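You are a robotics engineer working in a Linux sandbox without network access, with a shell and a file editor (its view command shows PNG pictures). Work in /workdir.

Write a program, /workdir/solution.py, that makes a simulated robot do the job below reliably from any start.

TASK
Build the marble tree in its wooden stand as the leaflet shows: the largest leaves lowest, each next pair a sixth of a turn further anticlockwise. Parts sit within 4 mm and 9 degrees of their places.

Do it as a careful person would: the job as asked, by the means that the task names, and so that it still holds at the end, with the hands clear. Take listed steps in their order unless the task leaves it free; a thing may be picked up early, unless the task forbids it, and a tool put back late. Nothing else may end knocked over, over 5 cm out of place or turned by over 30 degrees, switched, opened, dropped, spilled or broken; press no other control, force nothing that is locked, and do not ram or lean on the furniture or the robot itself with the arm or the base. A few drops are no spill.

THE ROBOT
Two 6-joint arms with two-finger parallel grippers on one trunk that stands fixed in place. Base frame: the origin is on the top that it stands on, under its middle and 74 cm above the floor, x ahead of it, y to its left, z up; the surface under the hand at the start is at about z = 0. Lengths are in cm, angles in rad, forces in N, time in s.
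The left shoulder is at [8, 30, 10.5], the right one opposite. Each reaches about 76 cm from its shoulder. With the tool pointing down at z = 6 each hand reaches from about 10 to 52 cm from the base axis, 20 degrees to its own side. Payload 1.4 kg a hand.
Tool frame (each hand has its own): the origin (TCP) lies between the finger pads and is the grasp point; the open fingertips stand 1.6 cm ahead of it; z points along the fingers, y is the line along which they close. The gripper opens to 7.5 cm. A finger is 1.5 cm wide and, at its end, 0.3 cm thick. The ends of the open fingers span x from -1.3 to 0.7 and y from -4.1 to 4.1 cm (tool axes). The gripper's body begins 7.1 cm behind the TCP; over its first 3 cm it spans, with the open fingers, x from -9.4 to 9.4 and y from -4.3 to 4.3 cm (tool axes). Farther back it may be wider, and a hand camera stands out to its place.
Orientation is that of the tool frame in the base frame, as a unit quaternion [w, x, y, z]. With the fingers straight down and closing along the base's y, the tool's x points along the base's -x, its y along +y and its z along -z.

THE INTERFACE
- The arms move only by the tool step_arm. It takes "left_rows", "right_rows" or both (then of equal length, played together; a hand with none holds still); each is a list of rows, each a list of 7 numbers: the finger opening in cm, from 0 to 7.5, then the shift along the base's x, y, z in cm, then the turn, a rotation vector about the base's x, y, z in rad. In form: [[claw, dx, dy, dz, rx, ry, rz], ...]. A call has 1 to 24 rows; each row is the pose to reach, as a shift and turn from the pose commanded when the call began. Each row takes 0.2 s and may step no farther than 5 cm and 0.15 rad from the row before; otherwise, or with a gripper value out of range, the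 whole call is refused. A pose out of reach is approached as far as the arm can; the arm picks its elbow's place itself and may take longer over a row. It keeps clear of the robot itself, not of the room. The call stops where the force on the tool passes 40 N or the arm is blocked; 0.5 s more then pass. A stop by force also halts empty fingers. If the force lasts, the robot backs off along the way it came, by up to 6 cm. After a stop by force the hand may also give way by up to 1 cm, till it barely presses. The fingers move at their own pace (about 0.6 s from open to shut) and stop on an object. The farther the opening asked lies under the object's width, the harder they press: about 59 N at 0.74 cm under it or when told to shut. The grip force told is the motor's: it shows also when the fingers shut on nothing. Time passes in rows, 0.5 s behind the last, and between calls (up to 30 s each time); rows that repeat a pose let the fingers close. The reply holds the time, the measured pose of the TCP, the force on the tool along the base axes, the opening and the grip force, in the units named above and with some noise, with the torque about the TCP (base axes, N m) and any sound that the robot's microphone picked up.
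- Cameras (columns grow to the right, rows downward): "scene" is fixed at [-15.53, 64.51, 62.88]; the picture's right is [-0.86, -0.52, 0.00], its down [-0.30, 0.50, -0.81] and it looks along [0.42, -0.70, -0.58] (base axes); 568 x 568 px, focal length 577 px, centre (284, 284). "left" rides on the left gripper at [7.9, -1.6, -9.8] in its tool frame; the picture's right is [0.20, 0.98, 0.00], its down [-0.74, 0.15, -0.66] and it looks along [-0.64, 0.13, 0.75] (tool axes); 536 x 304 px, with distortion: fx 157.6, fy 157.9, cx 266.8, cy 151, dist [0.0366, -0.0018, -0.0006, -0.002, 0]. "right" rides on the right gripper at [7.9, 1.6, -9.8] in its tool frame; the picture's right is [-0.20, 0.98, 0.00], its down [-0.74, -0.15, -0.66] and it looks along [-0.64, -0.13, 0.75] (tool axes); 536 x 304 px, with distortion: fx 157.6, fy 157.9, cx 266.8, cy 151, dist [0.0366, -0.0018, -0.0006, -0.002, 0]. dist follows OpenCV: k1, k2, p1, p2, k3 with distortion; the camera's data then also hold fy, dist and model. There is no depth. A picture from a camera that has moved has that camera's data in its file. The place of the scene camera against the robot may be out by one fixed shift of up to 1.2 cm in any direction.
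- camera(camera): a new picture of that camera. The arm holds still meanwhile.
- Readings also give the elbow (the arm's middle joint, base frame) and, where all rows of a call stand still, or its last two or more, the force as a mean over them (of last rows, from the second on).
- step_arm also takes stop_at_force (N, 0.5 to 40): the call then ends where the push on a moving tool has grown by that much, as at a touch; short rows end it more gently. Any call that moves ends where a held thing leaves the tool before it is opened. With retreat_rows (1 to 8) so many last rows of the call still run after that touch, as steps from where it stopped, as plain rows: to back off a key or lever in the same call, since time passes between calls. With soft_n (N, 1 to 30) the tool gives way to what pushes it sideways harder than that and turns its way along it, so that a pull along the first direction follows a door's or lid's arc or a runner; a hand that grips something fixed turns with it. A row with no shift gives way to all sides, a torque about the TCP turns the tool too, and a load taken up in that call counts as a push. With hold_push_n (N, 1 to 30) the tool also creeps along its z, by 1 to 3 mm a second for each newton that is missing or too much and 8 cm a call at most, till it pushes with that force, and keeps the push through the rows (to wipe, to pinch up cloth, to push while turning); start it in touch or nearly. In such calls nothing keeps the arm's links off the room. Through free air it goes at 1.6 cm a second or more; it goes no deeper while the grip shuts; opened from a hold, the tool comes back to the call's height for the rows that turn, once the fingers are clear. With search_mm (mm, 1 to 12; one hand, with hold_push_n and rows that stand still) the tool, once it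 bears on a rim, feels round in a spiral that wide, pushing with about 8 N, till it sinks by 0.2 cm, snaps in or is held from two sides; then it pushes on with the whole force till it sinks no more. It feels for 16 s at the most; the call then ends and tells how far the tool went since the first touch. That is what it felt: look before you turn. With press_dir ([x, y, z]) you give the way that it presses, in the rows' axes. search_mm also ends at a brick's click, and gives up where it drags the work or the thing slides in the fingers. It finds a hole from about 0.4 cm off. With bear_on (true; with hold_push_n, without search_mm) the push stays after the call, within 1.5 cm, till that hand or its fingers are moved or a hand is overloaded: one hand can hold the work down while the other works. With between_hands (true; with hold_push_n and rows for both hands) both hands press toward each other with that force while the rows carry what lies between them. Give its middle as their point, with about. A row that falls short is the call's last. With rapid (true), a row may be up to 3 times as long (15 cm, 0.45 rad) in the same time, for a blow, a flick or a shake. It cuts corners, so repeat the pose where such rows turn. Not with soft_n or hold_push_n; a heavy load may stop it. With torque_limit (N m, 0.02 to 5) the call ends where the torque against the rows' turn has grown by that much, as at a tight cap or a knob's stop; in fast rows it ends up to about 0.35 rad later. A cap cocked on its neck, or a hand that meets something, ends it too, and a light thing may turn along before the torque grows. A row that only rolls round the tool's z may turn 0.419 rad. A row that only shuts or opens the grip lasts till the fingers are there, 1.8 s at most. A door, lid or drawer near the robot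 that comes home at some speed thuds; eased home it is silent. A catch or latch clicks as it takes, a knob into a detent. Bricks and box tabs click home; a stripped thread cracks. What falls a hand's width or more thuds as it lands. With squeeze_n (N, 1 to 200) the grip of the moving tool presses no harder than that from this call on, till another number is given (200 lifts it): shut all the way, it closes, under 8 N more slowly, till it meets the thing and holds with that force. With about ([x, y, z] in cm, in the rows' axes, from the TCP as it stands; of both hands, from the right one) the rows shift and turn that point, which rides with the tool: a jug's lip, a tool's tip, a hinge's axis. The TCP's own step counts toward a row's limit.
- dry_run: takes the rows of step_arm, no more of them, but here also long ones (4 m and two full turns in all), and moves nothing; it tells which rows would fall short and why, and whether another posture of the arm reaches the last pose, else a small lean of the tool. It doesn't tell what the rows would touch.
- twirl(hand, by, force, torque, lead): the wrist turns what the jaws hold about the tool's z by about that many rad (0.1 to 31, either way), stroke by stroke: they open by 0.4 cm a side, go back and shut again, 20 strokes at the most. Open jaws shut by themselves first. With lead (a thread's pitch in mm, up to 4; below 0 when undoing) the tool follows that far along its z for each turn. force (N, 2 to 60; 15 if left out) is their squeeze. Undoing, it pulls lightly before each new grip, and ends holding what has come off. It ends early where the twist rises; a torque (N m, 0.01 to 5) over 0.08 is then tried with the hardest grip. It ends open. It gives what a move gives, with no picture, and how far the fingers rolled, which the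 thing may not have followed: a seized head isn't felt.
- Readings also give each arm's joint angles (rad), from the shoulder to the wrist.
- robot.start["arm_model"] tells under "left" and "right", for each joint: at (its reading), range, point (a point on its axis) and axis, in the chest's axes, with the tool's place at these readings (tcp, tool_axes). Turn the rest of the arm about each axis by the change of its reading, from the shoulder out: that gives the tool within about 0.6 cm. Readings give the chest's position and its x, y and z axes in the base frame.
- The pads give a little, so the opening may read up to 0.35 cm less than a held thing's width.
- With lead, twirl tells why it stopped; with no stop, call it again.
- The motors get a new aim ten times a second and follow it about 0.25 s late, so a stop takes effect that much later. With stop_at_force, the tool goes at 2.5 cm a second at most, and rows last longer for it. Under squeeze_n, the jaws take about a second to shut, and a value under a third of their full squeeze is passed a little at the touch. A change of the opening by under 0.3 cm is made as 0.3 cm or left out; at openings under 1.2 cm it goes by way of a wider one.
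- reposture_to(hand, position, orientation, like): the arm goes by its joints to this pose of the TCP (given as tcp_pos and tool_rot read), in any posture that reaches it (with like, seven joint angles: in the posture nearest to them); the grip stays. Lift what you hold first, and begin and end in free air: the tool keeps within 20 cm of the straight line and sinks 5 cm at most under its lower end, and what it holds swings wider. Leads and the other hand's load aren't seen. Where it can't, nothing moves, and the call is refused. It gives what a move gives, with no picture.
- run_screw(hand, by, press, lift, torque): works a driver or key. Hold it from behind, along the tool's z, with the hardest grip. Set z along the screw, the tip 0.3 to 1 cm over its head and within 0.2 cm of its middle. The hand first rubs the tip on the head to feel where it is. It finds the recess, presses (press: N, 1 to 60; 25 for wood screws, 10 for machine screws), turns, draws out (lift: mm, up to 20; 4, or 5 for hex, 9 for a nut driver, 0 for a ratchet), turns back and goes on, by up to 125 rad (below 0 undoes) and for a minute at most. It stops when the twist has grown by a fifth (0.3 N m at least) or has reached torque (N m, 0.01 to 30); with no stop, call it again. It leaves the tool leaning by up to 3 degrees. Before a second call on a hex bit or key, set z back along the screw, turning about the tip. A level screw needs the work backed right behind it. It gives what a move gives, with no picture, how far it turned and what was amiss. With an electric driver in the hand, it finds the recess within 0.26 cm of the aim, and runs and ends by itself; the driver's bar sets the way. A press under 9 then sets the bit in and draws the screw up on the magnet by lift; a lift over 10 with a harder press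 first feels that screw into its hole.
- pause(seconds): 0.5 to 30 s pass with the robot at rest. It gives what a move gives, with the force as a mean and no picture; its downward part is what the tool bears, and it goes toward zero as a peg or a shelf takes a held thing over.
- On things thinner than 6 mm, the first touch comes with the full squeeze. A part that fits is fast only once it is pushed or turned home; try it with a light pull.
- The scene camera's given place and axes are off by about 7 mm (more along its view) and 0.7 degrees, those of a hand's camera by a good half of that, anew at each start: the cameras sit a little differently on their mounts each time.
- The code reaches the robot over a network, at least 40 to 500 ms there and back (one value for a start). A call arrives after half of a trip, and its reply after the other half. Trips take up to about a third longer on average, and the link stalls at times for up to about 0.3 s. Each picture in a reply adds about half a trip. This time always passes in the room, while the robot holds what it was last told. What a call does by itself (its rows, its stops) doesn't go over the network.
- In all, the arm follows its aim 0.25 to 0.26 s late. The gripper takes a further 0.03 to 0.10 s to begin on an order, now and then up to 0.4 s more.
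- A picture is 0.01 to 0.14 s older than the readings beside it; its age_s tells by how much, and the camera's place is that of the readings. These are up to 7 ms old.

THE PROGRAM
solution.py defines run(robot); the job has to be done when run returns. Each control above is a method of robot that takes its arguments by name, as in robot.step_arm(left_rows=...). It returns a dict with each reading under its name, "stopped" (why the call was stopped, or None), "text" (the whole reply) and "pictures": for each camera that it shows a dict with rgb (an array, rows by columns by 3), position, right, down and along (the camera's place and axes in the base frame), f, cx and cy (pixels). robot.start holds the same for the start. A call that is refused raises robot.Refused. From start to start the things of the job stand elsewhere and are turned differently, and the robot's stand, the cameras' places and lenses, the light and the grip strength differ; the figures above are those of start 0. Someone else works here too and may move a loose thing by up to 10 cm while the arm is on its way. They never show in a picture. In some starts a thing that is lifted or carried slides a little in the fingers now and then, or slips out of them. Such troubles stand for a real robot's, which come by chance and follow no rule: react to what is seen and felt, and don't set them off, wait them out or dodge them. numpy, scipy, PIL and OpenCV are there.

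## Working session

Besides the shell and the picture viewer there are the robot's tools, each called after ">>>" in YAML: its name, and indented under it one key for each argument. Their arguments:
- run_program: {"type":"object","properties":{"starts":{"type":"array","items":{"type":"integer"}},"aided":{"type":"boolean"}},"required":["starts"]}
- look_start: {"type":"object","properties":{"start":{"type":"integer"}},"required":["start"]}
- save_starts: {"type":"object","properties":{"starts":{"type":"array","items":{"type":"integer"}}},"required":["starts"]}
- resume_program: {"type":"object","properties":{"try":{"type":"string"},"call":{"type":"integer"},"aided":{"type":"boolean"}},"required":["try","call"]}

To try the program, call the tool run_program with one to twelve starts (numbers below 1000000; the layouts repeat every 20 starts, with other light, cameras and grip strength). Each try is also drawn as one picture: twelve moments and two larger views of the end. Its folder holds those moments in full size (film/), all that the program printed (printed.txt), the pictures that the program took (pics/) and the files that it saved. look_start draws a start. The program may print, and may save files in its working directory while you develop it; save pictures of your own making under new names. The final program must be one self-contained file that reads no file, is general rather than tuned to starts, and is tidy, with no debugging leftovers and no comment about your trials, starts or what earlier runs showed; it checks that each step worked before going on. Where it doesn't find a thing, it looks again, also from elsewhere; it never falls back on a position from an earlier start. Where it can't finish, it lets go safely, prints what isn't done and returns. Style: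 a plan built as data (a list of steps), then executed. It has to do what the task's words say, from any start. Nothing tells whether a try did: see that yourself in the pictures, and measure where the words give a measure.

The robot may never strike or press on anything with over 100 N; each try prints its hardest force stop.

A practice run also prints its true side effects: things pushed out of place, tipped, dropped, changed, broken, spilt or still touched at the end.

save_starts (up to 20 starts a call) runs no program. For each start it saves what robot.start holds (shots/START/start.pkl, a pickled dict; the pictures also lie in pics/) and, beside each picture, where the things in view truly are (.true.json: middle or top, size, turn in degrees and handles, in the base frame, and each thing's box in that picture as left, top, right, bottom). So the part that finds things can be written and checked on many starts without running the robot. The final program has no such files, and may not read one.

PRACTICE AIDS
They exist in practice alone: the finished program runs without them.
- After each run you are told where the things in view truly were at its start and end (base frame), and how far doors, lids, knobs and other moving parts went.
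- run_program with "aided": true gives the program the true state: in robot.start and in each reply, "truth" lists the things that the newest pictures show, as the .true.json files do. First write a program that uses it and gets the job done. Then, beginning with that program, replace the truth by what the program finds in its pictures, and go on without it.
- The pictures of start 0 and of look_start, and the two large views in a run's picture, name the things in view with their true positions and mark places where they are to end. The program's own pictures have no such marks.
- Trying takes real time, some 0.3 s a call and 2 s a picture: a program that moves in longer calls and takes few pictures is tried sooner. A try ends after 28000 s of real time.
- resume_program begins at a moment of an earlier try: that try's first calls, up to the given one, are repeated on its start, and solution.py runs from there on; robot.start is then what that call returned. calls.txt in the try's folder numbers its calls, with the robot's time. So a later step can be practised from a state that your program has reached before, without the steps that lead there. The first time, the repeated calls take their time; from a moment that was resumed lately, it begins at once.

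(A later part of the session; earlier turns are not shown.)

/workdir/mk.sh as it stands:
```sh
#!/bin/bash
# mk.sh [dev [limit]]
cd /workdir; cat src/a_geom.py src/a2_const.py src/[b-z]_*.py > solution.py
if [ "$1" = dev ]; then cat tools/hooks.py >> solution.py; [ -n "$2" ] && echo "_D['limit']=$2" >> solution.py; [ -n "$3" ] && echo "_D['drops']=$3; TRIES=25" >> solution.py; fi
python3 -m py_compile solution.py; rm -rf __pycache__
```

```bash
cd /workdir; cat src/h_plan.py src/f_arm.py
```

```text
# ---------------------------------------------------------------- planning grips and ways

MAST = np.array([(3, 0, z, 7) for z in range(0, 50, 6)], float)
LEAFLET_CORNER, LEAFLET_NORMAL = np.array([42.0, 10, 0]), np.array([-0.81, 0, 0.59])
ASIDE, CLUTTER = 5.1, 9.5  # That far beside the outermost parts, other things that tall may stand.
TILTS = np.array([25, 33, 16, 40, 8, 0, -8, -16, -24]) * DEG
OVER_PICK, OVER_PEG = 6.0, 3.0  # How high a way ends over a grip, and a carried part over a peg.
RANDOM = np.random.default_rng(0)

# A grip: the tool's pose in the part's axes. Only a true one takes a part onto the tree.
Grip = namedtuple("Grip", "cost tool width opening true")
Pick = namedtuple("Pick", "cost room grip")
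Move = namedtuple("Move", "cost arm grip goals number goal")


def like_turns(kind):
    """The turns after which a part looks the same."""
    return np.arange(0, 359 * DEG, kind.symmetry)


def rough_turns(kind):
    """The turns after which a part looks the same but for its peg and socket."""
    return like_turns(kind) if kind.colour in LEAVES else ALL_ROUND


def grips_of(kind):
    grips = []
    for (rank, tilt), heading in product(enumerate(TILTS), kind.headings):
        level = kind.level + (FINGER_BACK - FINGER_SECTIONS[-1][1]) * max(0, -np.sin(tilt))
        tool = about(2, heading) @ aimed((-0.45, 0, level), 0, tilt) @ shift(-FINGER_BACK, 0, -FINGER_END)
        cost = 0.3 * rank + 0.4 * (kind.colour in LEAVES) * np.cos(heading) ** 2
        grips.append(Grip(cost, tool, kind.width, kind.opening, True))
    for (rank, (x, z, width)), pitch, depth in product(enumerate(kind.holds), np.arange(0, 360, 5) * DEG, (0.5, 0.1)):
        tool = shift(x, 0, z) @ about(1, pitch) @ shift(z=depth - FINGER_END)
        cost = 4 + 0.5 * rank - 2 * depth
        grips += [Grip(cost, about(2, turn) @ tool, width, width + 1.3, False) for turn in rough_turns(kind)]
    return grips


GRIPS = {kind.name: grips_of(kind) for kind in (TRUNK, BUD, *LEAF.values())}


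def lowest(shape, places):
    return (places[..., 2, :3] @ shape.points[::3].T).min(-1) + places[..., 2, 3]


def headroom(tools, openings, levels):
    """How far the gripper, in each of these poses, stays over a level and, but for its tips, over the trays' rims."""
    x, y, z, radii, sides = Arm.BALLS.T
    heights = tools[:, 2] @ [x, y, z, np.ones_like(z)] + np.outer(tools[:, 2, 1] * openings, sides) - radii
    return (heights - np.maximum(np.reshape(levels, (-1, 1)), np.where(z < -1.5, TRAY_RIM, 0))).min(1)


class Room:
    """What an arm has to keep clear of."""

    def __init__(self, bench, arm, alone=False, target=None, sinks=0.0):
        self.arm, self.sides, clouds = arm, bench.sides + [-ASIDE, ASIDE], [np.full((1, 3), -99.0)]
        self.floor = -0.3 if alone else 1.5  # On its way a hand also clears parts that are not where it thinks.
        for part in bench.parts:
            if part.in_the_way and part is not arm.held:
                points = part.shape.points
                walls = (points[:, 2] > WING_PLATE) & (np.hypot(*points[:, :2].T) > HUB + 0.3)
                clouds.append(apply(part.pose(), points[walls] if part is target else points[::2]))
        self.points, other = cKDTree(np.vstack(clouds)), bench.other(arm)
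        balls = np.vstack(other.balls(other.true_angles(), other.width)) + [0, 0, 0, 0.5]
        self.balls = MAST if alone else np.vstack([MAST, balls, balls - [0, 0, sinks, 0]])

    def gap(self, angles, opening, load=None):
        """The least distance of the arm, and of balls that ride with its tool, from everything."""
        gripper, links = self.arm.balls(angles, opening)
        itself = min((cdist(gripper[:, :3], links[:8, :3]) - gripper[:, 3:] - links[:8, 3]).min() + 2,
                     3 * self.arm.leeway(angles))
        if load is not None:
            tool = self.arm.kinematics.chain(angles)[-1]
            gripper = np.vstack([gripper, np.c_[apply(tool, load), np.zeros(len(load))]])
        _, y, z, radii = gripper.T
        aside = (np.maximum(np.minimum(y - self.sides[0], self.sides[1] - y), z - CLUTTER) - radii).min()
        balls = np.vstack([gripper, links])
        centres = balls[:, :3]
        distances = [self.points.query(centres, distance_upper_bound=10)[0], centres[:, 2] - self.floor,
                     (cdist(centres, self.balls[:, :3]) - self.balls[:, 3]).min(1),
                     np.maximum((centres - LEAFLET_CORNER) @ LEAFLET_NORMAL, centres[:, 1] - LEAFLET_CORNER[1])]
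        return min(itself, aside, (np.min(distances, 0) - balls[:, 3]).min())

    def gap_at(self, tool, opening, load=None):
        angles = self.arm.kinematics.angles(tool)
        return -1.0 if angles is None else self.gap(angles, opening, load)

    def tightness(self, tool, opening, rise, load=None):
        """The cost of coming down to a pose where there is little room; infinite where there is none."""
        gaps = []
        for z in (0, 2.5, 1.2, rise - 1.5, rise):
            gaps.append(self.gap_at(shift(z=z) @ tool, opening, load if z > 2 else None))
            if gaps[-1] < 0.12:
                return np.inf
        return 3 * max(0, 0.8 - min(gaps)) + 3 * max(0, 1.5 - gaps[1]) + 3 * abs(tool[2, 1])

    def route(self, goal, opening):
        """Stations of a free way to a pose; the last one is that pose."""
        arm, kinematics = self.arm, self.arm.kinematics
        first, last = arm.true_angles(), kinematics.angles(goal)
        if last is None:
            raise Trouble("the place is out of reach")
        load = apply(arm.held.local(), arm.held.shape.points[::5]) if arm.held else None
        ends = [(kinematics.chain(angles)[-1], self.gap(angles, opening, load)) for angles in (first, last)]

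        def length(*stations):
            return np.linalg.norm(np.diff(stations, axis=0) * [3, 3, 2.5, 2, 1.5, 0.7], axis=1).sum()

        def free(postures, margin):
            for angles in RANDOM.permutation(postures):
                tool = kinematics.chain(angles)[-1]
                needed = min(margin, *(gap - 0.2 + 0.2 * apart(tool, end)[0] for end, gap in ends))
                if self.gap(angles, opening, load) < needed or kinematics.margin(angles) < 0:
                    return False
            return True

        def extended(ways, via, margin):
            """One of these ways led on to the via, or None."""
            for way in ways[:1] + sorted(ways[1:], key=lambda way: length(way[-1], via))[:2]:
                if free(kinematics.steps(way[-1], via, 1.5, 0.1), margin):
                    ways.append(way + [via])
                    return ways[-1]
            return None

        for margin, count in ((3.5, 150), (2.2, 400), (1.4, 800)):
            outward, inward = [[first]], [[last]]
            if extended(outward, last, margin):
                return [goal]
            shares = np.clip(RANDOM.uniform(-0.3, 1.3, (count, 1)), 0, 1)
            vias = first + shares * (last - first) + RANDOM.normal(size=(count, 6)) * [0.25, 0.3, 0.3, 0.3, 0.15, 0.15]
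            for via in sorted(vias, key=lambda via: length(first, via, last)):
                if kinematics.margin(via) > 0.15 and free([via], margin):
                    there, back = extended(outward, via, margin), extended(inward, via, margin)
                    if there and back:
                        return [kinematics.chain(angles)[-1] for angles in there[1:] + back[-2:0:-1]] + [goal]
        raise Trouble("there is no free way")


class Goals:
    """Poses, with their costs, at which a part may be let go: from that high above, or that much too high."""

    def __init__(self, kind, options, rise=OVER_PICK, drop=0.0, on_tree=False):
        self.costs = np.array([cost for cost, _ in options])
        self.places = np.reshape([place for _, place in options], (-1, 4, 4))
        self.levels, self.rise, self.drop, self.on_tree = lowest(kind.shape, self.places), rise, drop, on_tree

    def best(self, picks):
        """The handiest move from one of these picks to one of the goals; None if there is none."""
        best, limit = None, np.inf
        for start, room, grip in picks:
            if start >= limit or self.on_tree and not grip.true:
                continue
            lifts = np.maximum(0.1 - headroom(self.places @ grip.tool, grip.opening, self.levels), 0)
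            costs, moves = start + self.costs + lifts / (self.drop + 0.01), []
            for number in np.flatnonzero((lifts <= self.drop) & (costs < limit)):
                goal = shift(z=lifts[number]) @ self.places[number]
                moves.append(Move(costs[number] + room.arm.effort(goal @ grip.tool, self.rise),
                                  room.arm, grip, self, number, goal))
            for move in sorted(moves, key=lambda move: move.cost):
                if move.cost < limit:
                    cost = move.cost + room.tightness(move.goal @ grip.tool, grip.opening, self.rise)
                    if cost < limit:
                        best, limit = move._replace(cost=cost), cost
        return best


def picks_for(bench, arms, part, place, rough):
    """The ways to take a part from a place, the handiest first; with rough grips or by true ones only."""
    grips = [grip for grip in GRIPS[part.kind.name] if rough or grip.true]
    tools = place @ [grip.tool for grip in grips]
    clear = headroom(tools, np.array([grip.opening for grip in grips]), lowest(part.shape, place)) > 0.1
    picks = []
    for arm in arms:
        room = Room(bench, arm, alone=True, target=part)
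        for number in np.flatnonzero(clear & (tools[:, 2, 2] < -0.55) & (np.abs(tools[:, 2, 1]) < 0.6)):
            grip, tool = grips[number], tools[number]
            cost = grip.cost + 0.5 * arm.effort(tool, OVER_PICK)
            if cost < np.inf:
                cost += room.tightness(tool, grip.opening, OVER_PICK, apply(inv(grip.tool), part.shape.points[::5]))
                picks.append(Pick(cost, room, grip))
    return sorted((pick for pick in picks if pick.cost < np.inf), key=lambda pick: pick.cost)


def pick_in_hand(bench, arm):
    return [Pick(0.0, Room(bench, arm, alone=True), arm.grip._replace(tool=inv(arm.held.local())))]


def free_places(bench, kind, lean):
    """Poses, with their costs, for a part that leans that far on the bare table; the best first."""
    clearances, places = bench.clearances(), []
    reach = np.min([np.abs(np.linalg.norm(GRID - arm.kinematics.base[:2], axis=2) - 27) for arm in bench.arms], 0)
    within_sides = (bench.sides[0] < GRID[..., 1]) & (GRID[..., 1] < bench.sides[1])
    merits = np.where(within_sides & (clearances > 2.5), np.minimum(clearances, kind.shape.reach + 3) - 0.25 * reach, -np.inf)
    for _ in range(6):
        cell = np.unravel_index(merits.argmax(), merits.shape)
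        for heading in ALL_ROUND[::2] if merits[cell] > -np.inf else []:
            place = resting(kind.shape, np.r_[GRID[cell], 0], heading, lean)
            clearance = clearances[tuple(cells_of(apply(place, kind.shape.points)).T)].min()
            if clearance > 1:
                places.append((0.4 * max(0, 3.5 - clearance) + 0.05 * reach[cell], place))
        merits[np.linalg.norm(GRID - GRID[cell], axis=2) < 7] = -np.inf
    return sorted(places, key=lambda option: option[0])


def viewpoints(room, target, bearings, distances, elevations, opening):
    """Poses from which an arm's camera sees a point well, the best first. Bearings come with their costs."""
    arm, options = room.arm, []
    mount = arm.camera.local()
    probes = target + 1.6 * np.vstack([np.eye(3), -np.eye(3)])
    fingers = [(finger.shape, shift(y=-sign * opening / 2)) for finger, sign in zip(arm.fingers, (1, -1))]
    for elevation, tilt, turn in product(elevations, (20, 35, 50, 65, 80, 95), (-50, -35, -18, 0, 18, 35, 50)):
        sight = np.array([np.cos(elevation * DEG), 0, -np.sin(elevation * DEG)])
        level = aimed(np.zeros(3), turn * DEG, tilt * DEG)
        x, y, z = sight @ (level @ mount)[:3, :3]
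        if abs(x) > 1.0 * z or not -0.6 * z < y < 0.35 * z:
            continue
        for (bearing, cost), distance in product(bearings, distances):
            tool = upright(target, bearing) @ shift(*(-distance * sight - apply(level, mount[:3, 3]))) @ level
            cost += distance / 6 + abs(elevation - elevations[0]) / 40 + 0.25 * arm.effort(tool) + 0.5 * (x / z) ** 2
            if cost < np.inf:
                options.append((cost, tool))
    for _, tool in sorted(options, key=lambda option: option[0]):
        local = apply(inv(tool), probes)
        if (not any(shape.hides(apply(back, mount[:3, 3]), apply(back, local), swell=0.3).any() for shape, back in fingers)
                and room.gap_at(tool, opening) > 2.6):
            yield tool


# ---------------------------------------------------------------- moving an arm

# An arm's faults: the six joints' offsets, its foot's lean, four joints' sag, and its foot's place.
ARM_DOUBT = [0.008] * 3 + [0.045] * 3 + [0.012] * 2 + [0.006] * 3 + [0.012] + [0.35, 0.4, 0.2]
POSTURE_DOUBT = spread(0.12, 0.12, 0.25, 0.25)  # What is left, and differs from posture to posture.
APPROACH = [(0, 1, 2.5), (0, 1, 2.5), (0, 0.5, 2), (0, 0, 1.5), (0, 0, 1), (0, 0, 0.5), (0, 0, 0)]
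LEAD_LIMIT = spread(2, 2, 5, 5)
WIDE_OPEN = 7.5
# The robot stops a hand when one of these balls (x, y, z, radius) meets the axis of the arm's own foot.
GUARD, FOOT_HEIGHT = np.array([(9.24, 1.56, -9.23, 7.56), (0, 5.6, -4.84, 7.19), (0, -5.6, -4.84, 7.19)]), 9.3


class Trouble(Exception):
    """Something went otherwise than planned; the step may be tried again."""


def gripper_balls():
    """Balls (x, y, z, radius) that cover the shut gripper, and how they move along y as it opens."""
    levels, fronts, thicknesses, _ = np.transpose(FINGER_SECTIONS)
    balls = []
    for z, side in product((1.5, 1.0, 0.4, -0.4, -1.3, -2.4, -3.8), (1, -1)):
        front, radius = np.interp(z, levels, fronts), np.interp(z, levels, thicknesses) / 2
        count = 2 + int((FINGER_BACK - front) / max(2 * radius, 0.8))
        balls += [(x, side * radius, z, radius, side / 2)
                  for x in np.linspace(front + radius, FINGER_BACK - radius, count)]
    balls += [(x, y, -7.2, 2.7, 0) for x, y in product((-8, -4.5, -1), (-3, 0, 3))]
    balls += [(x, y, -10.3, 3.0, 0) for x, y in product((3.5, 7.6), (-1.8, 1.8))]
    balls += [(-4.4, 0, z, 4.0, 0) for z in (-11.5, -15)]
    return np.array(balls)


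class Arm:
    """One arm: what it is told, what it reads, and where its hand, camera and fingers truly are."""
    BALLS = gripper_balls()

    def __init__(self, robot, side, estimate):
        start, picture = robot.start, robot.start["pictures"][side]
        self.robot, self.side, self.estimate = robot, side, estimate
        self.kinematics = Kinematics(start["arm_model"][side], np.array(start["chest position"]))
        self.angles = self.kinematics.read(start[f"{side}_joint angles"])
        self.hand = Frame(estimate, None, np.eye(4), np.r_[ARM_DOUBT, POSTURE_DOUBT])
        self.fingers = [Part(estimate, finger_shape(sign), "dark") for sign in (1, -1)]
        for finger in self.fingers:
            finger.put(np.eye(4), spread(0.03, 0.03, 0.1, 0.1), self.hand)
        self.take_in(start)
        self.command, self.opening = self.hand.base, min(self.width, WIDE_OPEN)
        self.held = self.grip = None
        self.lead = np.array([0, 0, -0.4, 0, 0, 0])  # How far the command has to lie beyond the goal.
        self.camera = Frame(estimate, self.hand, inv(self.hand.base) @ camera_pose(picture), spread(0.3, 0.3, 0.4, 0.4))
        self.gains = white_balance(picture)
        estimate.fit([View(picture, self.camera, self.gains)], self.fingers)

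    def kept(self, angles):
        """The share of the posture's own error that still holds in another posture."""
        return np.exp(-(np.linalg.norm(angles - self.angles) / 0.6) ** 1.5)

    def take_in(self, reply):
        angles = self.kinematics.read(reply[f"{self.side}_joint angles"])
        keep = self.kept(angles)
        self.estimate.fade(self.hand.index[-6:], keep, POSTURE_DOUBT * np.sqrt(1 - keep ** 2))
        axes = Rotation.from_quat(np.roll(reply[f"{self.side}_tool_rot"], -1)).as_matrix()
        self.hand.base, self.hand.basis = pose(axes, reply[f"{self.side}_tcp_pos"]), self.kinematics.errors(angles)
        self.angles, self.width = angles, reply[f"{self.side}_grip_width"]
        for finger, sign in zip(self.fingers, (1, -1)):
            finger.base = shift(y=sign * self.width / 2)

    def look(self):
        picture = self.robot.camera(camera=self.side)["pictures"][self.side]
        self.hand.base = camera_pose(picture) @ inv(self.camera.base)  # An arm at rest creeps.
        return View(picture, self.camera, self.gains)

    def true_angles(self):
        angles = self.kinematics.angles(self.hand.pose())
        return self.angles if angles is None else angles

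    def reading_for(self, tool):
        """What the arm will read when its tool truly has that pose."""
        reading = tool @ inv(self.hand.pose()) @ self.hand.base
        for _ in range(2):
            angles = self.kinematics.angles(reading)
            if angles is None:
                raise Trouble("the place is out of reach")
            errors = self.estimate.mean[self.hand.index]
            errors[-6:] *= self.kept(angles)
            reading = tool @ inv(twisted(self.kinematics.errors(angles) @ errors))
        return reading

    def balls(self, angles, opening):
        """Balls that cover the gripper, and balls that cover the links."""
        *joints, tool = self.kinematics.chain(angles)
        centres = self.BALLS[:, :3] + opening * self.BALLS[:, 4:] * [0, 1, 0]
        corners = np.array([frame[:3, 3] for frame in joints[1:5]])
        links = np.vstack([np.linspace(a, b, count) for a, b, count in zip(corners, corners[1:], (8, 8, 3))])
        return np.c_[apply(tool, centres), self.BALLS[:, 3]], np.c_[links, np.full(len(links), 4.2)]

    def leeway(self, angles):
        """How far the hand stays from where the robot would stop it near the arm's own foot."""
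        tool = self.kinematics.chain(angles)[-1]
        if np.hypot(*(tool[:3, 3] - self.kinematics.base)[:2]) > 28:
            return 10.0
        tool = tool @ inv(twisted(self.kinematics.errors(angles) @ self.estimate.mean[self.hand.index]))
        centres = apply(tool, GUARD[:, :3] * [1, 1 if self.side == "right" else -1, 1]) - self.kinematics.base
        centres[:, 2] = np.maximum(centres[:, 2] - FOOT_HEIGHT, 0)
        return (np.linalg.norm(centres, axis=1) - GUARD[:, 3]).min()

    def effort(self, tool, rise=0.0):
        """How awkward that pose is, and the same one raised; infinite if either is out of reach."""
        margin, postures = np.inf, [self.kinematics.angles(shift(z=z) @ tool) for z in ((rise, 0) if rise else (0,))]
        for angles in postures:
            margin = min(margin, self.kinematics.margin(angles))
            if margin > 0.1:
                leeway = self.leeway(angles)
                margin = min(margin, 0.12 * leeway if leeway < 4 else 1)
        return 0.1 / margin + 2 * angles[4] ** 2 + 0.5 * angles[5] ** 2 if margin > 0.1 else np.inf

    def rows(self, poses):
        return {f"{self.side}_rows": [np.r_[self.opening, p[:3, 3] - self.command[:3, 3],
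                                            rotvec(p[:3, :3] @ self.command[:3, :3].T)].tolist() for p in poses]}

    def may_go(self, poses):
        """Whether the robot would let the hand pass through these poses."""
        return "fall short" not in self.robot.dry_run(**self.rows(poses))["text"]

    def follow(self, poses, opening=None):
        """Command these poses one after the other, with more between them where they lie far apart."""
        self.opening = self.opening if opening is None else opening
        path = []
        for a, b in zip([self.command] + poses, poses):
            count = max(1, int(np.ceil(max(np.divide(apart(a, b), (4.5, 0.14))))))
            path += [between(a, b, (k + 1) / count) for k in range(count)]
        while path:
            chunk, path = path[:24], path[24:]
            reply = self.robot.step_arm(**self.rows(chunk))
            self.take_in(reply)
            fell_short = "out of reach" in reply["text"]
            self.command = self.hand.base if reply["stopped"] or fell_short else chunk[-1]
            if self.held and self.width < 0.5 * self.held.kind.width:
                self.held.lose()
                self.held = None
                raise Trouble("the part has slipped out of the fingers")
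            if reply["stopped"] or fell_short:
                raise Trouble(reply["stopped"] or "the arm fell short")

    def set_fingers(self, opening):
        self.follow([self.command] * 2, opening)

    def radial_axes(self):
        return rot(UP * self.angles[0])

    def aim_for(self, frame, goal):
        """The command that brings the hand, or the part in it, down to that pose."""
        reading, axes = self.reading_for(goal @ inv(frame.pose()) @ self.hand.pose()), self.radial_axes()
        return pose(rot(axes @ self.lead[3:]) @ reading[:3, :3], reading[:3, 3] + axes @ self.lead[:3])

    def miss(self, frame, goal):
        place, axes = frame.pose(), self.radial_axes()
        return np.r_[(place[:3, 3] - goal[:3, 3]) @ axes, rotvec(place[:3, :3] @ goal[:3, :3].T) @ axes]

    def settle(self, frame, goal, tolerance, tries):
        """Come to rest at a pose. Friction lets only the same approach end alike, so it is repeated, better aimed."""
        for _ in range(tries):
            aim = self.aim_for(frame, goal)
            self.follow([shift(*self.radial_axes() @ offset) @ aim for offset in APPROACH])
            miss = self.miss(frame, goal)
            gains = np.where(np.abs(miss) > spread(0.15, 0.15, 1, 1), 1, [0.5, 0.5, 0.5, 0, 0, 0])
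            self.lead = np.clip(self.lead - gains * miss, -LEAD_LIMIT, LEAD_LIMIT)
            if within(miss, tolerance):
                return

    def glide(self, frame, goals):
        self.follow([self.aim_for(frame, goal) for goal in goals])

    def rise(self, height, opening=None):
        """Go straight up, as far as that is in reach."""
        steps = [shift(z=z) @ self.hand.pose() for z in np.arange(1, height + 1.01)]
        self.follow([self.reading_for(step) for step in steps if self.effort(step) < np.inf], opening)

    def swing(self, stations, opening=None):
        """Go by way of these true poses, with the joints turning evenly from each to the next."""
        ends = [self.angles] + [self.kinematics.angles(self.reading_for(station)) for station in stations]
        path = []
        for a, b in zip(ends, ends[1:]):
            leg = [self.kinematics.chain(angles)[-1] for angles in self.kinematics.steps(a, b, 3.5, 0.12)]
            path += leg + leg[-1:]
        self.follow(path, opening)


def within(miss, tolerance):
    """Whether a miss is small: sideways under the tolerance, and in height and angle to match."""
    return (np.hypot(*miss[:2]) < tolerance and abs(miss[2]) < 1.5 * tolerance
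            and np.abs(miss[3:]).max() < 22 * DEG * tolerance)
```

```bash
cd /workdir; cat tools/hooks.py; cat tools/rc.sh; cat tools/sum.py
```

```text
# ======== development hooks (never in the final file)
import pickle, time, traceback
np.set_printoptions(precision=2, suppress=True, linewidth=200)
_D = dict(calls=[], truth={}, snaps=[], reply=None, t0=time.time(), pics=[], limit=None, b=None, n=0)
_print, _log = print, []
def print(*a, **k):
    _log.append(' '.join(map(str, a)))
    if _log[-1].startswith(('CRASH', 'Not', 'Done')): _print(*a)
def _kind(n): return {'tree stand': 'stand', 'pink bud': 'bud'}.get(n, n)
class _Robot:
    def __init__(s, r): s.r, s.start = r, r.start; s.Refused = r.Refused
    def step_arm(s, **k):
        _D['n'] += 1; _D['reply'] = r = s.r.step_arm(**k)
        h = [x for x in k if x.endswith('rows')][0]; _D['calls'].append((_D['n'], k, {a: b for a, b in r.items() if a not in ('pictures', 'truth')}))
        if r['stopped']: print('   STOP', _D['n'], r['stopped'], [r[h[:-4] + x] for x in ('tcp_pos', 'force')])
        if 'out of reach' in r['text']: print('   SHORT', _D['n'], r['text'][r['text'].index('out of reach'):][:160].replace(chr(10), ' '))
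        return r
    def dry_run(s, **k):
        _D['n'] += 1; r = s.r.dry_run(**k); r = r if isinstance(r, dict) else {'text': r}
        if 'short' in r['text']: print('   DRY', _D['n'], r['text'][:200])
        return r
    def camera(s, camera):
        _D['n'] += 1; r = s.r.camera(camera=camera); _D['pics'].append((camera, dict(r['pictures'][camera], reply={a: b for a, b in r.items() if a.startswith(camera)}), r.get('truth') or [])); return r
def _frames(b): return [f for a in b.arms for f in (a.hand, a.camera, *a.fingers)] + b.parts
def _snap(b):
    F = _frames(b)
    return dict(est=b.estimate.save(), frames=[(None if f.parent is None else F.index(f.parent), f.base.copy(), f.basis.copy(), getattr(f, 'found', 0), getattr(f, 'in_the_way', 0)) for f in F],
                tree=[b.parts.index(p) for p in b.tree], arms=[(a.angles, a.width, a.held and b.parts.index(a.held), a.gains) for a in b.arms])
def _true(p, truth):
    T = [t for t in truth if _kind(t['name']) == p.kind.name]
    if not T: return None
    h = p.shape.points[:, 2].max() / 2; c = apply(p.pose(), h * UP)
    t = min(T, key=lambda t: np.linalg.norm(c - t['centre']))
    if p.kind is TRUNK and np.linalg.norm(c - t['centre']) > 2.5: return None
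    return np.r_[c - t['centre'], wrap(yaw_of(p.pose()) - t['yaw'] * DEG, p.kind.symmetry) / DEG, lean_of(p.pose()) / DEG, t['tilt']]
_observe = Bench.observe
def _obs(self, *arms):
    snap = _snap(self); _D['pics'] = []; t = time.process_time()
    s = _observe(self, *arms); truth = [t for _, _, T in _D['pics'] for t in T]
    snap.update(pics=_D['pics'], n=_D['n']); _D['snaps'].append(snap); _D['last'] = truth
    out = f"  look#{len(_D['snaps'])-1} call{_D['n']} {''.join(a.side[0] for a in arms)} "
    out += ' '.join(f"{p.kind.name[:3]}{'' if p.found else '?'}{v.confirmed/v.expected:.2f}" for p, v in s.items() if p.kind and v.expected > 25)
    p = _D.get('part')
    if p is not None and p.found and len(arms) == 2:
        out += ' |' + ' '.join('%d/%d' % self.sighting(q, [v]) for v in self.views for q in ([p], self.tree[-2:]))
        e1, e0 = _true(p, truth), _true(_D['b'].host(), truth)
        if e1 is not None and e0 is not None: out += f"\n      REL {e1[:4]-e0[:4]} lean {e1[4:]} host {e0[3:]}"
    elif p is not None and p.found: out += f"\n      ABS {_true(p, truth)}"
    else: out += '\n      ' + ' '.join(f"{q.kind.name[:3]}{e[:4]}" for q in self.parts if q.found for e in [_true(q, truth)] if e is not None)
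    print(out); return s
Bench.observe = _obs
_ft = Bench.find_turn
def _f(self, part, *a):
    s = _ft(self, part, *a); print('    turn', part.kind.name, round(s[14:17].mean()-np.r_[s[:8],s[23:]].max()), _true(part, _D['last'])); return s
Bench.find_turn = _f
_miss = Arm.miss
def _m(self, frame, goal):
    m = _miss(self, frame, goal); who = traceback.extract_stack(limit=2)[0].name; r = _D['reply']
    print(f"    {who} call{_D['n']} miss {m[:3]} {m[3:]/DEG} lead {self.lead[:3]} F {r[self.side+'_force']} w {self.width}"); return m
Arm.miss = _m
_grasp, _take = Builder.grasp, Builder.take
def _tl(t): return f"(tilt {np.arcsin(t[2,0])/-DEG:.0f} side {np.arcsin(t[2,1])/DEG:.0f} head {np.arctan2(-t[0,1], t[1,1])/DEG:.0f})"
def _t(self, p, m):
    _D['part'] = p
    print(f"  move {m.arm.side} cost {m.cost:.2f} {'true' if m.grip.true else 'rough'} w{m.grip.width:.1f} at {p.pose()[:3,3]} lean {lean_of(p.pose())/DEG:.0f} {_tl(p.pose() @ m.grip.tool)} to {m.goal[:3,3]} lean {lean_of(m.goal)/DEG:.0f} {_tl(m.goal @ m.grip.tool)} cpu {time.process_time():.0f}"); return _take(self, p, m)
Builder.take = _t
_rec = Bench.recognise
def _r(self, view, part):
    _D['part'] = part; t = time.process_time(); P = _rec(self, view, part); _D['snaps'][-1]['sought'] = self.parts.index(part)
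    known = [apply(q.pose(), q.shape.middle) for q in self.parts if q.found and q.kind is part.kind and q is not part]
    T = [t_ for t_ in _D['last'] if _kind(t_['name']) == part.kind.name and all(np.linalg.norm(k - t_['centre']) > 1.2 for k in known)]
    print('    RECOG', None if P is None else f"{apply(P, part.shape.middle)} lean {lean_of(P)/DEG:.0f} yaw {np.arctan2(P[1,0],P[0,0])/DEG:.0f}", 'true', [(t_['centre'], t_['tilt'], t_['yaw']) for t_ in T], f'{time.process_time()-t:.1f}s'); return P
Bench.recognise = _r
_put_on, _R = Builder.put_on, np.random.default_rng()
def _po(self, arm, turn):
    part, drops = arm.held, _D.get('drops', {}); n = len(self.bench.tree)
    if drops.get(n, 0) <= 0: return _put_on(self, arm, turn)
    drops[n] -= 1; self.rest(self.bench.other(arm))
    end = shift(z=self.seat_levels()[1] + OVER_PEG) @ self.seat(turn) @ inv(part.local())
    for _ in range(20):
        tool = between(arm.hand.pose(), end, 1 - abs(_R.normal() * 0.35)); tool[:3, 3] += _R.normal(size=3) * [1.5, 1.5, 0]; tool[2, 3] = max(tool[2, 3], end[2, 3])
        if arm.effort(tool) < 9 and Room(self.bench, arm).gap_at(tool, 4, apply(part.local(), part.shape.points)) > 1.8: break
    else: tool = end
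    self.travel(arm, tool); arm.held = None; part.lose(); arm.follow([shift(*(end[:3, 3] - tool[:3, 3]) * .1) @ arm.command], arm.grip.opening + 1)
    raise Trouble(f'dev drop at {part.pose()[:3, 3]}')
Builder.put_on = _po
_perform = Builder.perform
def _p(self, step):
    _D['b'] = self; print(f"== {step.name} call{_D['n']} t={(_D['reply'] or {}).get('time')} real={time.time()-_D['t0']:.0f}")
    return _perform(self, step)
Builder.perform = _p
_run = run
def run(robot):
    global PLAN
    PLAN = [PLAN[i] for i in _D['limit']] if isinstance(_D['limit'], tuple) else PLAN[:_D['limit']]
    try: _run(_Robot(robot))
    except Exception: print('CRASH', traceback.format_exc().strip().split(chr(10))[-1]); print(' ' + traceback.format_exc())
    finally: pickle.dump(_D['calls'], open('calls.pkl', 'wb')); pickle.dump(_D['snaps'], open('snaps.pkl', 'wb')); open('debug.txt', 'w').write('\n'.join(_log) + '\n')
#!/bin/bash
# rc.sh RUN : recovery story
for d in runs/$1*; do echo "# $d"; grep -E "^==|RECOG|  move|Trouble|Trying|STOP|SHORT|CRASH|Not done" $d/debug.txt | sed -E 's/ +/ /g; s/\[ /[/g; s/Trouble: //; s/ real=.*//' | cut -c1-${2:-170}; done
# sum.py RUN : compact summary of a run's tries
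import sys,glob,re,pickle,numpy as np
from collections import Counter
for d in sorted(glob.glob(f'/workdir/runs/{sys.argv[1]}_*'),key=lambda d:int(d.split('start')[-1])):
    try: L=open(d+'/debug.txt').read().split('\n')
    except FileNotFoundError: L=open(d+'/printed.txt').read().split('\n')
    out=[];cur=''
    for l in L:
        if l.startswith('=='): cur=l.split(' call')[0].replace('== put on ','').replace('the ','').replace(' leaves','').replace('trunk piece ','T'); t=l
        elif l.startswith(('Trouble','Trying','CRASH','   STOP','   SHORT')): out.append(cur+': '+l.replace('Trouble: the ','').strip()[:60])
    print(d.split('/')[-1],L[-2][:30],'|',re.sub(r'.* call','c',t),'|','; '.join(k+(f' x{n}' if n>1 else '') for k,n in Counter(out).items())[:600])
```

```bash
cd /workdir; ./mk.sh dev 10 '{3:2,4:2,5:2,6:1,7:1}'; tail -2 solution.py
```

```text
_D['limit']=10
_D['drops']={3:2,4:2,5:2,6:1,7:1}; TRIES=25
```

>>> run_program:
  starts: [4]
  aided: true

```text
start 4: the program ran to its end; ended at 723 s after 299 calls; force stops 0; side effects: none; picture: runs/026_start4/film.png
truly, at the start (base frame, cm): tree stand middle [28.8, -7.7, 1.4], turned -179.0 degrees; trunk piece middle [21.5, -30.3, 2.3], turned -74.0 degrees; purple leaf pair middle [30.4, 13.4, 1.0], turned -90.0 degrees; trunk piece middle [22.7, -36.4, 2.3], turned -93.0 degrees; blue leaf pair middle [22.1, 25.8, 1.0], turned -83.0 degrees; trunk piece middle [23.8, -42.5, 2.3], turned -57.0 degrees; green leaf pair middle [37.5, 27.1, 1.0], turned -92.0 degrees; trunk piece middle [27.6, -29.2, 2.3], turned -70.0 degrees; yellow leaf pair middle [38.1, 11.9, 1.0], turned -81.0 degrees; trunk piece middle [28.8, -35.3, 2.3], turned -85.0 degrees; orange leaf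 pair middle [22.8, 10.6, 1.0], turned -94.0 degrees; trunk piece middle [29.9, -41.4, 2.3], turned -62.0 degrees; red leaf pair middle [29.7, 28.6, 1.0], turned -79.0 degrees; pink bud middle [34.9, -34.1, 2.5], turned -69.0 degrees; marble tree leaflet middle [55.0, -24.8, 13.3], turned -87.0 degrees; trunk tray middle [28.8, -35.3, 0.5], turned -79.0 degrees
truly, at the end (base frame, cm): tree stand middle [28.4, -7.4, 1.4], turned 177.0 degrees; trunk piece middle [28.4, -7.5, 6.0], turned -1.0 degrees; purple leaf pair middle [28.4, -7.5, 3.6], turned 179.0 degrees; trunk piece middle [28.4, -7.4, 3.4], turned -2.0 degrees; blue leaf pair middle [13.4, -4.0, 0.6], turned -49.0 degrees; trunk piece middle [23.8, -42.5, 2.3], turned -57.0 degrees; green leaf pair middle [37.5, 27.1, 1.0], turned -92.0 degrees; trunk piece middle [27.6, -29.2, 2.3], turned -70.0 degrees; yellow leaf pair middle [28.4, -7.5, 6.2], turned 179.0 degrees; trunk piece middle [28.8, -35.3, 2.3], turned -85.0 degrees; orange leaf pair middle [22.8, 10.6, 1.0], turned -94.0 degrees; trunk piece middle [29.9, -41.4, 2.3], turned -62.0 degrees; red leaf pair middle [29.7, 28.5, 1.0], turned -79.0 degrees; pink bud middle [34.9, -34.1, 2.5], turned -69.0 degrees; marble tree leaflet middle [55.0, -24.8, 13.3], turned -87.0 degrees; trunk tray middle [28.8, -35.3, 0.5], turned -79.0 degrees
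Not done: put on the blue leaves, put on trunk piece 3, put on the green leaves, put on trunk piece 4, put on the yellow leaves
```

```bash
cd /workdir; tools/rc.sh 026 190 | head -90
```

```text
# runs/026_start4
== find the parts call0 t=None
== measure the stand call29 t=57.2
== put on trunk piece 1 call35 t=68.8
 move right cost 0.77 true w1.2 at [22.55 -37.54 0.41] lean 0 (tilt 25 side 0 head 31) to [29.04 -8.86 1.61] lean 0 (tilt 25 side 0 head 30) cpu 10
== put on the purple leaves call72 t=145.4
 move left cost 0.71 true w2.8 at [30.75 12.31 0.36] lean 0 (tilt 25 side 0 head -1) to [29.03 -8.84 3.01] lean 0 (tilt 25 side 0 head -90) cpu 17
the purple leaf pair does not show in the fingers.
the purple leaf pair does not show in the fingers.
== put on trunk piece 2 call126 t=269.1
 move right cost 0.64 true w1.2 at [21.52 -31.48 0.41] lean 0 (tilt 25 side -0 head -43) to [29.07 -8.84 4.19] lean 0 (tilt 25 side 0 head 31) cpu 34
dev drop at [26.04 -12.93 8. ].
 RECOG None true [([25.9, -11.8, 3.1], 0, -7.0), ([23.8, -42.5, 2.3], 0, -57.0)] 1.3s
 RECOG None true [([25.9, -11.8, 3.1], 0, -7.0), ([23.8, -42.5, 2.3], 0, -57.0)] 1.5s
 RECOG [26.08 -13.01 3.04] lean 1 yaw -65 true [([25.9, -11.8, 3.1], 0, -7.0), ([28.8, -7.7, 3.5], 0, 1.0), ([23.8, -42.5, 2.3], 0, -57.0), ([27.6, -29.2, 2.3], 0, -70.0), ([28.8, -35.3, 2.3
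 RECOG [26.09 -13.02 2.98] lean 1 yaw -67 true [([25.9, -11.8, 3.1], 0, -7.0), ([28.8, -7.7, 3.5], 0, 1.0), ([23.8, -42.5, 2.3], 0, -57.0), ([27.6, -29.2, 2.3], 0, -70.0), ([28.8, -35.3, 2.3
 move right cost 3.21 true w1.2 at [26.07 -12.98 1.16] lean 1 (tilt 26 side 0 head 83) to [29.07 -8.89 4.19] lean 0 (tilt 25 side 0 head 31) cpu 44
dev drop at [27.63 -11.78 8. ].
 RECOG [27.58 -11.84 3.16] lean 1 yaw -37 true [([27.4, -10.6, 3.1], 0, -47.0), ([28.8, -7.7, 3.5], 0, 1.0), ([23.8, -42.5, 2.3], 0, -57.0), ([27.6, -29.2, 2.3], 0, -70.0), ([28.8, -35.3, 2.
 RECOG None true [([27.4, -10.6, 3.1], 0, -47.0), ([28.8, -7.7, 3.5], 0, 1.0), ([23.8, -42.5, 2.3], 0, -57.0), ([27.6, -29.2, 2.3], 0, -70.0), ([28.8, -35.3, 2.3], 0, -85.0), ([29.9, -41.4, 
 RECOG [27.68 -11.78 2.98] lean 1 yaw -45 true [([27.4, -10.6, 3.1], 0, -47.0), ([28.8, -7.7, 3.5], 0, 1.0), ([23.8, -42.5, 2.3], 0, -57.0), ([27.6, -29.2, 2.3], 0, -70.0), ([28.8, -35.3, 2.
 move left cost 6.13 true w1.2 at [27.64 -11.76 1.18] lean 1 (tilt 24 side -0 head -72) to [29.06 -8.89 4.19] lean 0 (tilt 25 side 0 head -29) cpu 147
== put on the blue leaves call193 t=457.1
 move right cost 1.83 true w2.8 at [22.53 24.78 0.4 ] lean 0 (tilt 40 side 0 head 96) to [28.88 -8.78 5.59] lean 0 (tilt 40 side 0 head 58) cpu 153
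dev drop at [29.87 -1.53 10.68].
 RECOG [30.29 -0.38 3.21] lean 9 yaw -120 true [([29.9, 0.9, 3.0], 11, -120.0)] 1.9s
 RECOG [30.33 -0.13 2.88] lean 12 yaw -121 true [([29.9, 0.9, 3.0], 11, -120.0)] 1.8s
 move left cost 2.45 true w2.8 at [30.32 -0.28 2.56] lean 10 (tilt 16 side 5 head -75) to [28.81 -8.75 5.59] lean 0 (tilt 25 side -0 head -77) cpu 160
dev drop at [29.23 -6.2 10.8 ].
 RECOG [25.19 -4.67 2.76] lean 171 yaw 32 true [([24.9, -3.3, 2.7], 170, -147.0)] 2.4s
 RECOG [25.24 -4.7 2.78] lean 170 yaw 32 true [([24.9, -3.3, 2.7], 170, -147.0)] 2.4s
 move right cost 11.40 rough w4.3 at [25.26 -4.51 3.24] lean 171 (tilt 52 side -5 head 33) to [13.51 -3.7 6.09] lean 60 (tilt -60 side 0 head -60) cpu 167
 RECOG [13.57 -5.3 0.78] lean 2 yaw 131 true [([13.4, -4.0, 0.6], 0, -49.0)] 1.6s
 RECOG [13.64 -5.33 0.79] lean 1 yaw 131 true [([13.4, -4.0, 0.6], 0, -49.0)] 1.5s
no hand can take the blue leaf pair.
no hand can take the blue leaf pair.
no hand can take the blue leaf pair.
no hand can take the blue leaf pair.
no hand can take the blue leaf pair.
no hand can take the blue leaf pair.
no hand can take the blue leaf pair.
no hand can take the blue leaf pair.
no hand can take the blue leaf pair.
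no hand can take the blue leaf pair.
no hand can take the blue leaf pair.
no hand can take the blue leaf pair.
no hand can take the blue leaf pair.
no hand can take the blue leaf pair.
no hand can take the blue leaf pair.
no hand can take the blue leaf pair.
no hand can take the blue leaf pair.
no hand can take the blue leaf pair.
no hand can take the blue leaf pair.
no hand can take the blue leaf pair.
no hand can take the blue leaf pair.
no hand can take the blue leaf pair.
no hand can take the blue leaf pair.
== put on the yellow leaves call260 t=636.9
 move left cost 1.15 true w2.8 at [38.53 10.7 0.37] lean 0 (tilt 25 side -0 head -7) to [28.73 -8.68 5.6 ] lean 0 (tilt 25 side -0 head -106) cpu 195
Not done: put on the blue leaves, put on trunk piece 3, put on the green leaves, put on trunk piece 4, put on the yellow leaves
```

View /workdir/runs/026_start4/film.png

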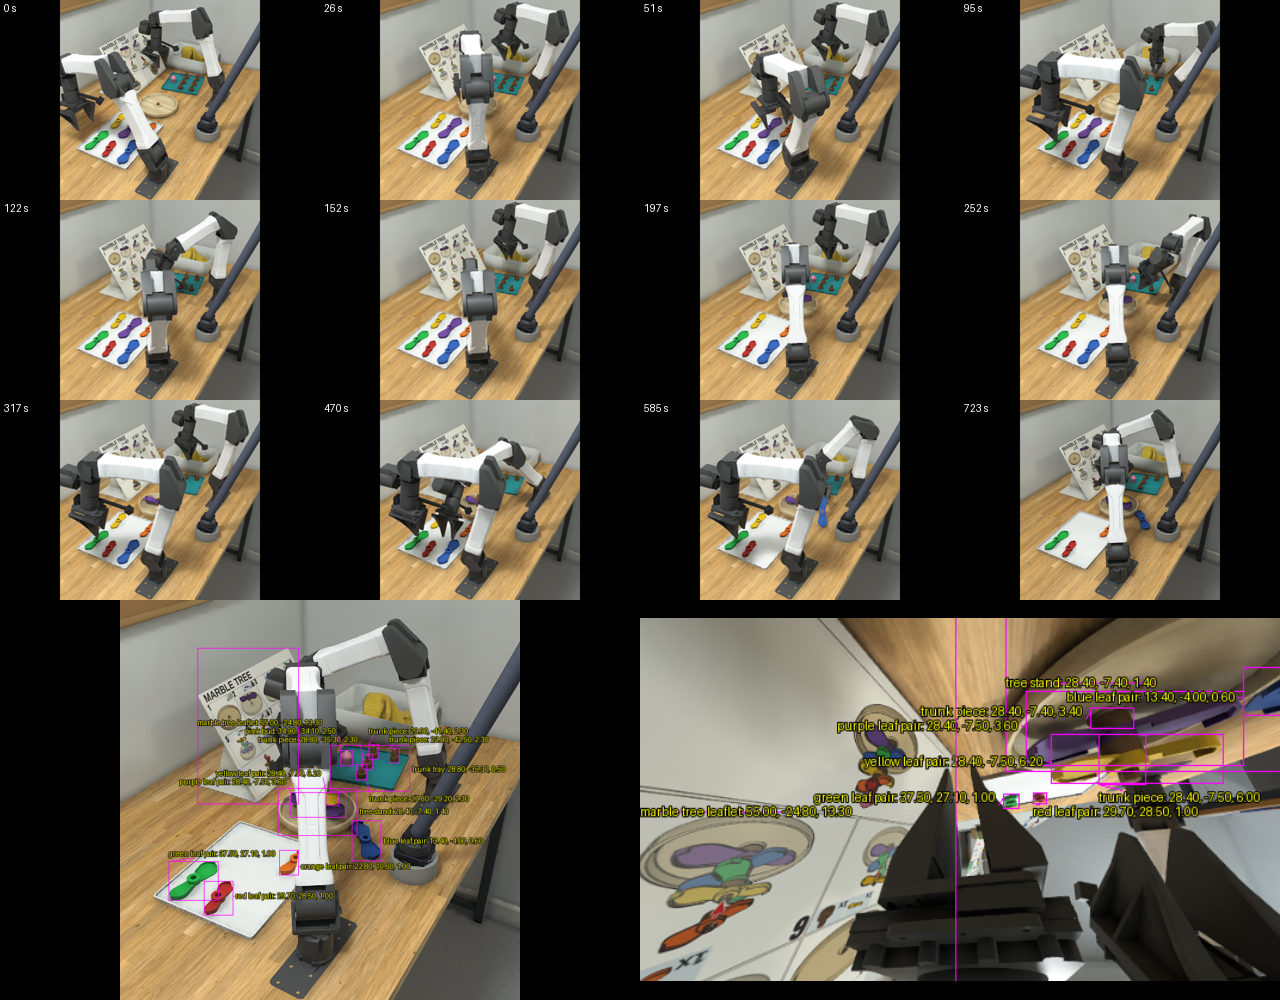

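```bash
cd /workdir; sed -n '/== put on the purple/,/== put on trunk piece 2/p' runs/026_start4/debug.txt | grep -E "look#|REL|Trouble|Trying|DRY" | cut -c1-150; cat tools/snap.py
```

```text
  look#21 call75 l sta0.68 pur0.92 blu0.79 gre0.94 yel0.75 ora0.96 red0.95 tru1.00
  look#22 call78 l sta0.42 pur0.92 blu0.62 gre0.91 yel0.87 red0.92
  look#23 call89 lr sta0.61 pur0.72 ora0.83 bud1.00 tru1.00 tru1.00 |289/359 150/151 28/80 126/179
      REL [-0.07 -0.02  0.   -0.03] lean [0.17 1.  ] host [0.1  0.03 0.  ]
Trouble: the purple leaf pair does not show in the fingers.
  look#24 call96 lr sta0.75 pur0.73 yel0.91 bud0.96 tru0.89 tru0.81 tru0.83 tru0.76 tru0.97 tru0.90 |299/360 140/147 61/132 146/166
      REL [-0.03  0.01  0.04 -0.23] lean [0.31 1.  ] host [0.18 0.04 0.  ]
Trouble: the purple leaf pair does not show in the fingers.
  look#25 call103 lr sta0.70 pur0.81 ora0.75 bud0.96 tru0.87 tru0.89 tru0.97 tru0.98 |295/359 145/151 83/110 106/142
      REL [-0.05  0.01  0.04 -0.3 ] lean [0.31 1.  ] host [0.34 0.06 0.  ]
  look#26 call108 lr sta0.73 pur0.79 ora0.76 bud0.96 tru0.87 tru0.91 tru1.00 tru0.99 |280/359 136/140 89/113 102/135
      REL [-0.    0.02  0.02 -0.21] lean [0.24 1.  ] host [0.32 0.07 0.  ]
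  look#27 call113 lr sta0.75 pur0.78 ora0.79 bud0.98 tru0.82 tru0.92 tru0.99 tru0.98 |275/359 136/139 93/114 100/131
      REL [ 0.    0.03 -0.02 -0.14] lean [0.31 1.  ] host [0.35 0.09 0.  ]
  look#28 call117 lr sta0.76 pur0.80 ora0.83 bud0.99 tru0.85 tru0.93 tru0.97 tru0.98 |276/359 137/140 100/114 100/131
      REL [ 0.01  0.03  0.08 -0.12] lean [0.25 1.  ] host [0.33 0.09 0.  ]
  look#29 call120 lr sta0.75 pur0.79 ora0.76 bud0.96 tru0.82 tru0.93 tru0.99 tru0.97 |274/359 135/139 99/114 102/132
      REL [ 0.   -0.03  0.02 -0.12] lean [0.2 1. ] host [0.36 0.1  0.  ]
  look#30 call126 lr sta0.81 pur0.88 ora0.75 bud0.95 tru0.87 tru0.91 tru0.73 tru1.00 |283/334 130/139 160/166 74/125
      REL [-0.03 -0.02  0.02 -0.18] lean [0.45 0.  ] host [-0.4   0.13  0.  ]
from dev import *
class Fake:
    def __init__(s,k): s.start=pickle.load(open(f'shots/{k%20}/start.pkl','rb')); s.pics={}
    def camera(s,camera): return {'pictures':{camera:s.pics[camera]},**s.pics[camera].get('reply',{})}
_ti=Arm.take_in
Arm.take_in=lambda s,r:_ti(s,r) if s.side+'_tcp_pos' in r else None
_B={}
def frames(b): return [f for a in b.arms for f in (a.hand,a.camera,*a.fingers)]+b.parts
def load(run): return pickle.load(open(sorted(glob.glob(f'/workdir/runs/{run}*/snaps.pkl'))[0],'rb'))
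def restore(s):
    if 'b' not in _B: _B['r']=Fake(0); _B['b']=Bench(_B['r'])
    b=_B['b']; F=frames(b); b.estimate.restore(s['est'])
    for f,(p,base,basis,found,way) in zip(F,s['frames']):
        f.parent=None if p is None else F[p]; f.base=base.copy(); f.basis=basis.copy(); f.found=found; f.in_the_way=way
    n=0
    for f in [f for a in b.arms for f in (a.hand,*a.fingers,a.camera)]+b.parts: f.index=np.arange(f.basis.shape[1])+n; n+=len(f.index)
    b.tree=[b.parts[i] for i in s['tree']]
    for a,(ang,w,held,g) in zip(b.arms,s['arms']): a.angles,a.width,a.gains=ang,w,g; a.held=None if held is None else b.parts[held]
    _B['r'].pics={c:p for c,p,_ in s['pics']}
    return b,[b.arms[c=='right'] for c,_,_ in s['pics']],[t for _,_,T in s['pics'] for t in T]
def outs(b,v): return [Outline(v,p,b.scenery()) for p in b.scenery() if v.may_show(p)]
if __name__=='__main__':
    # snap.py run zoom(0=full) looks...
    S=load(sys.argv[1]); z=float(sys.argv[2]); ims=[]
    for i in map(int,sys.argv[3:]):
        b,arms,T=restore(S[i]); s=b.observe(*arms)
        print(i,' '.join(f'{p.kind.name[:3] if p.kind else "f"}{v.confirmed:.0f}/{v.expected:.0f}' for p,v in s.items() if v.expected>0))
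        held=[a.held for a in b.arms if a.held]
        for v in b.views:
            if z==0: ims.append(draw(v,outs(b,v),z=1.2))
            else:
                c=v.project((held[0] if held else b.tree[-1]).pose()[:3,3]) if len(arms)==2 else (268,80)
                ims.append(draw(v,outs(b,v),c,(320/z,200/z),z))
    sheet(ims,'view/a.png',2)
```

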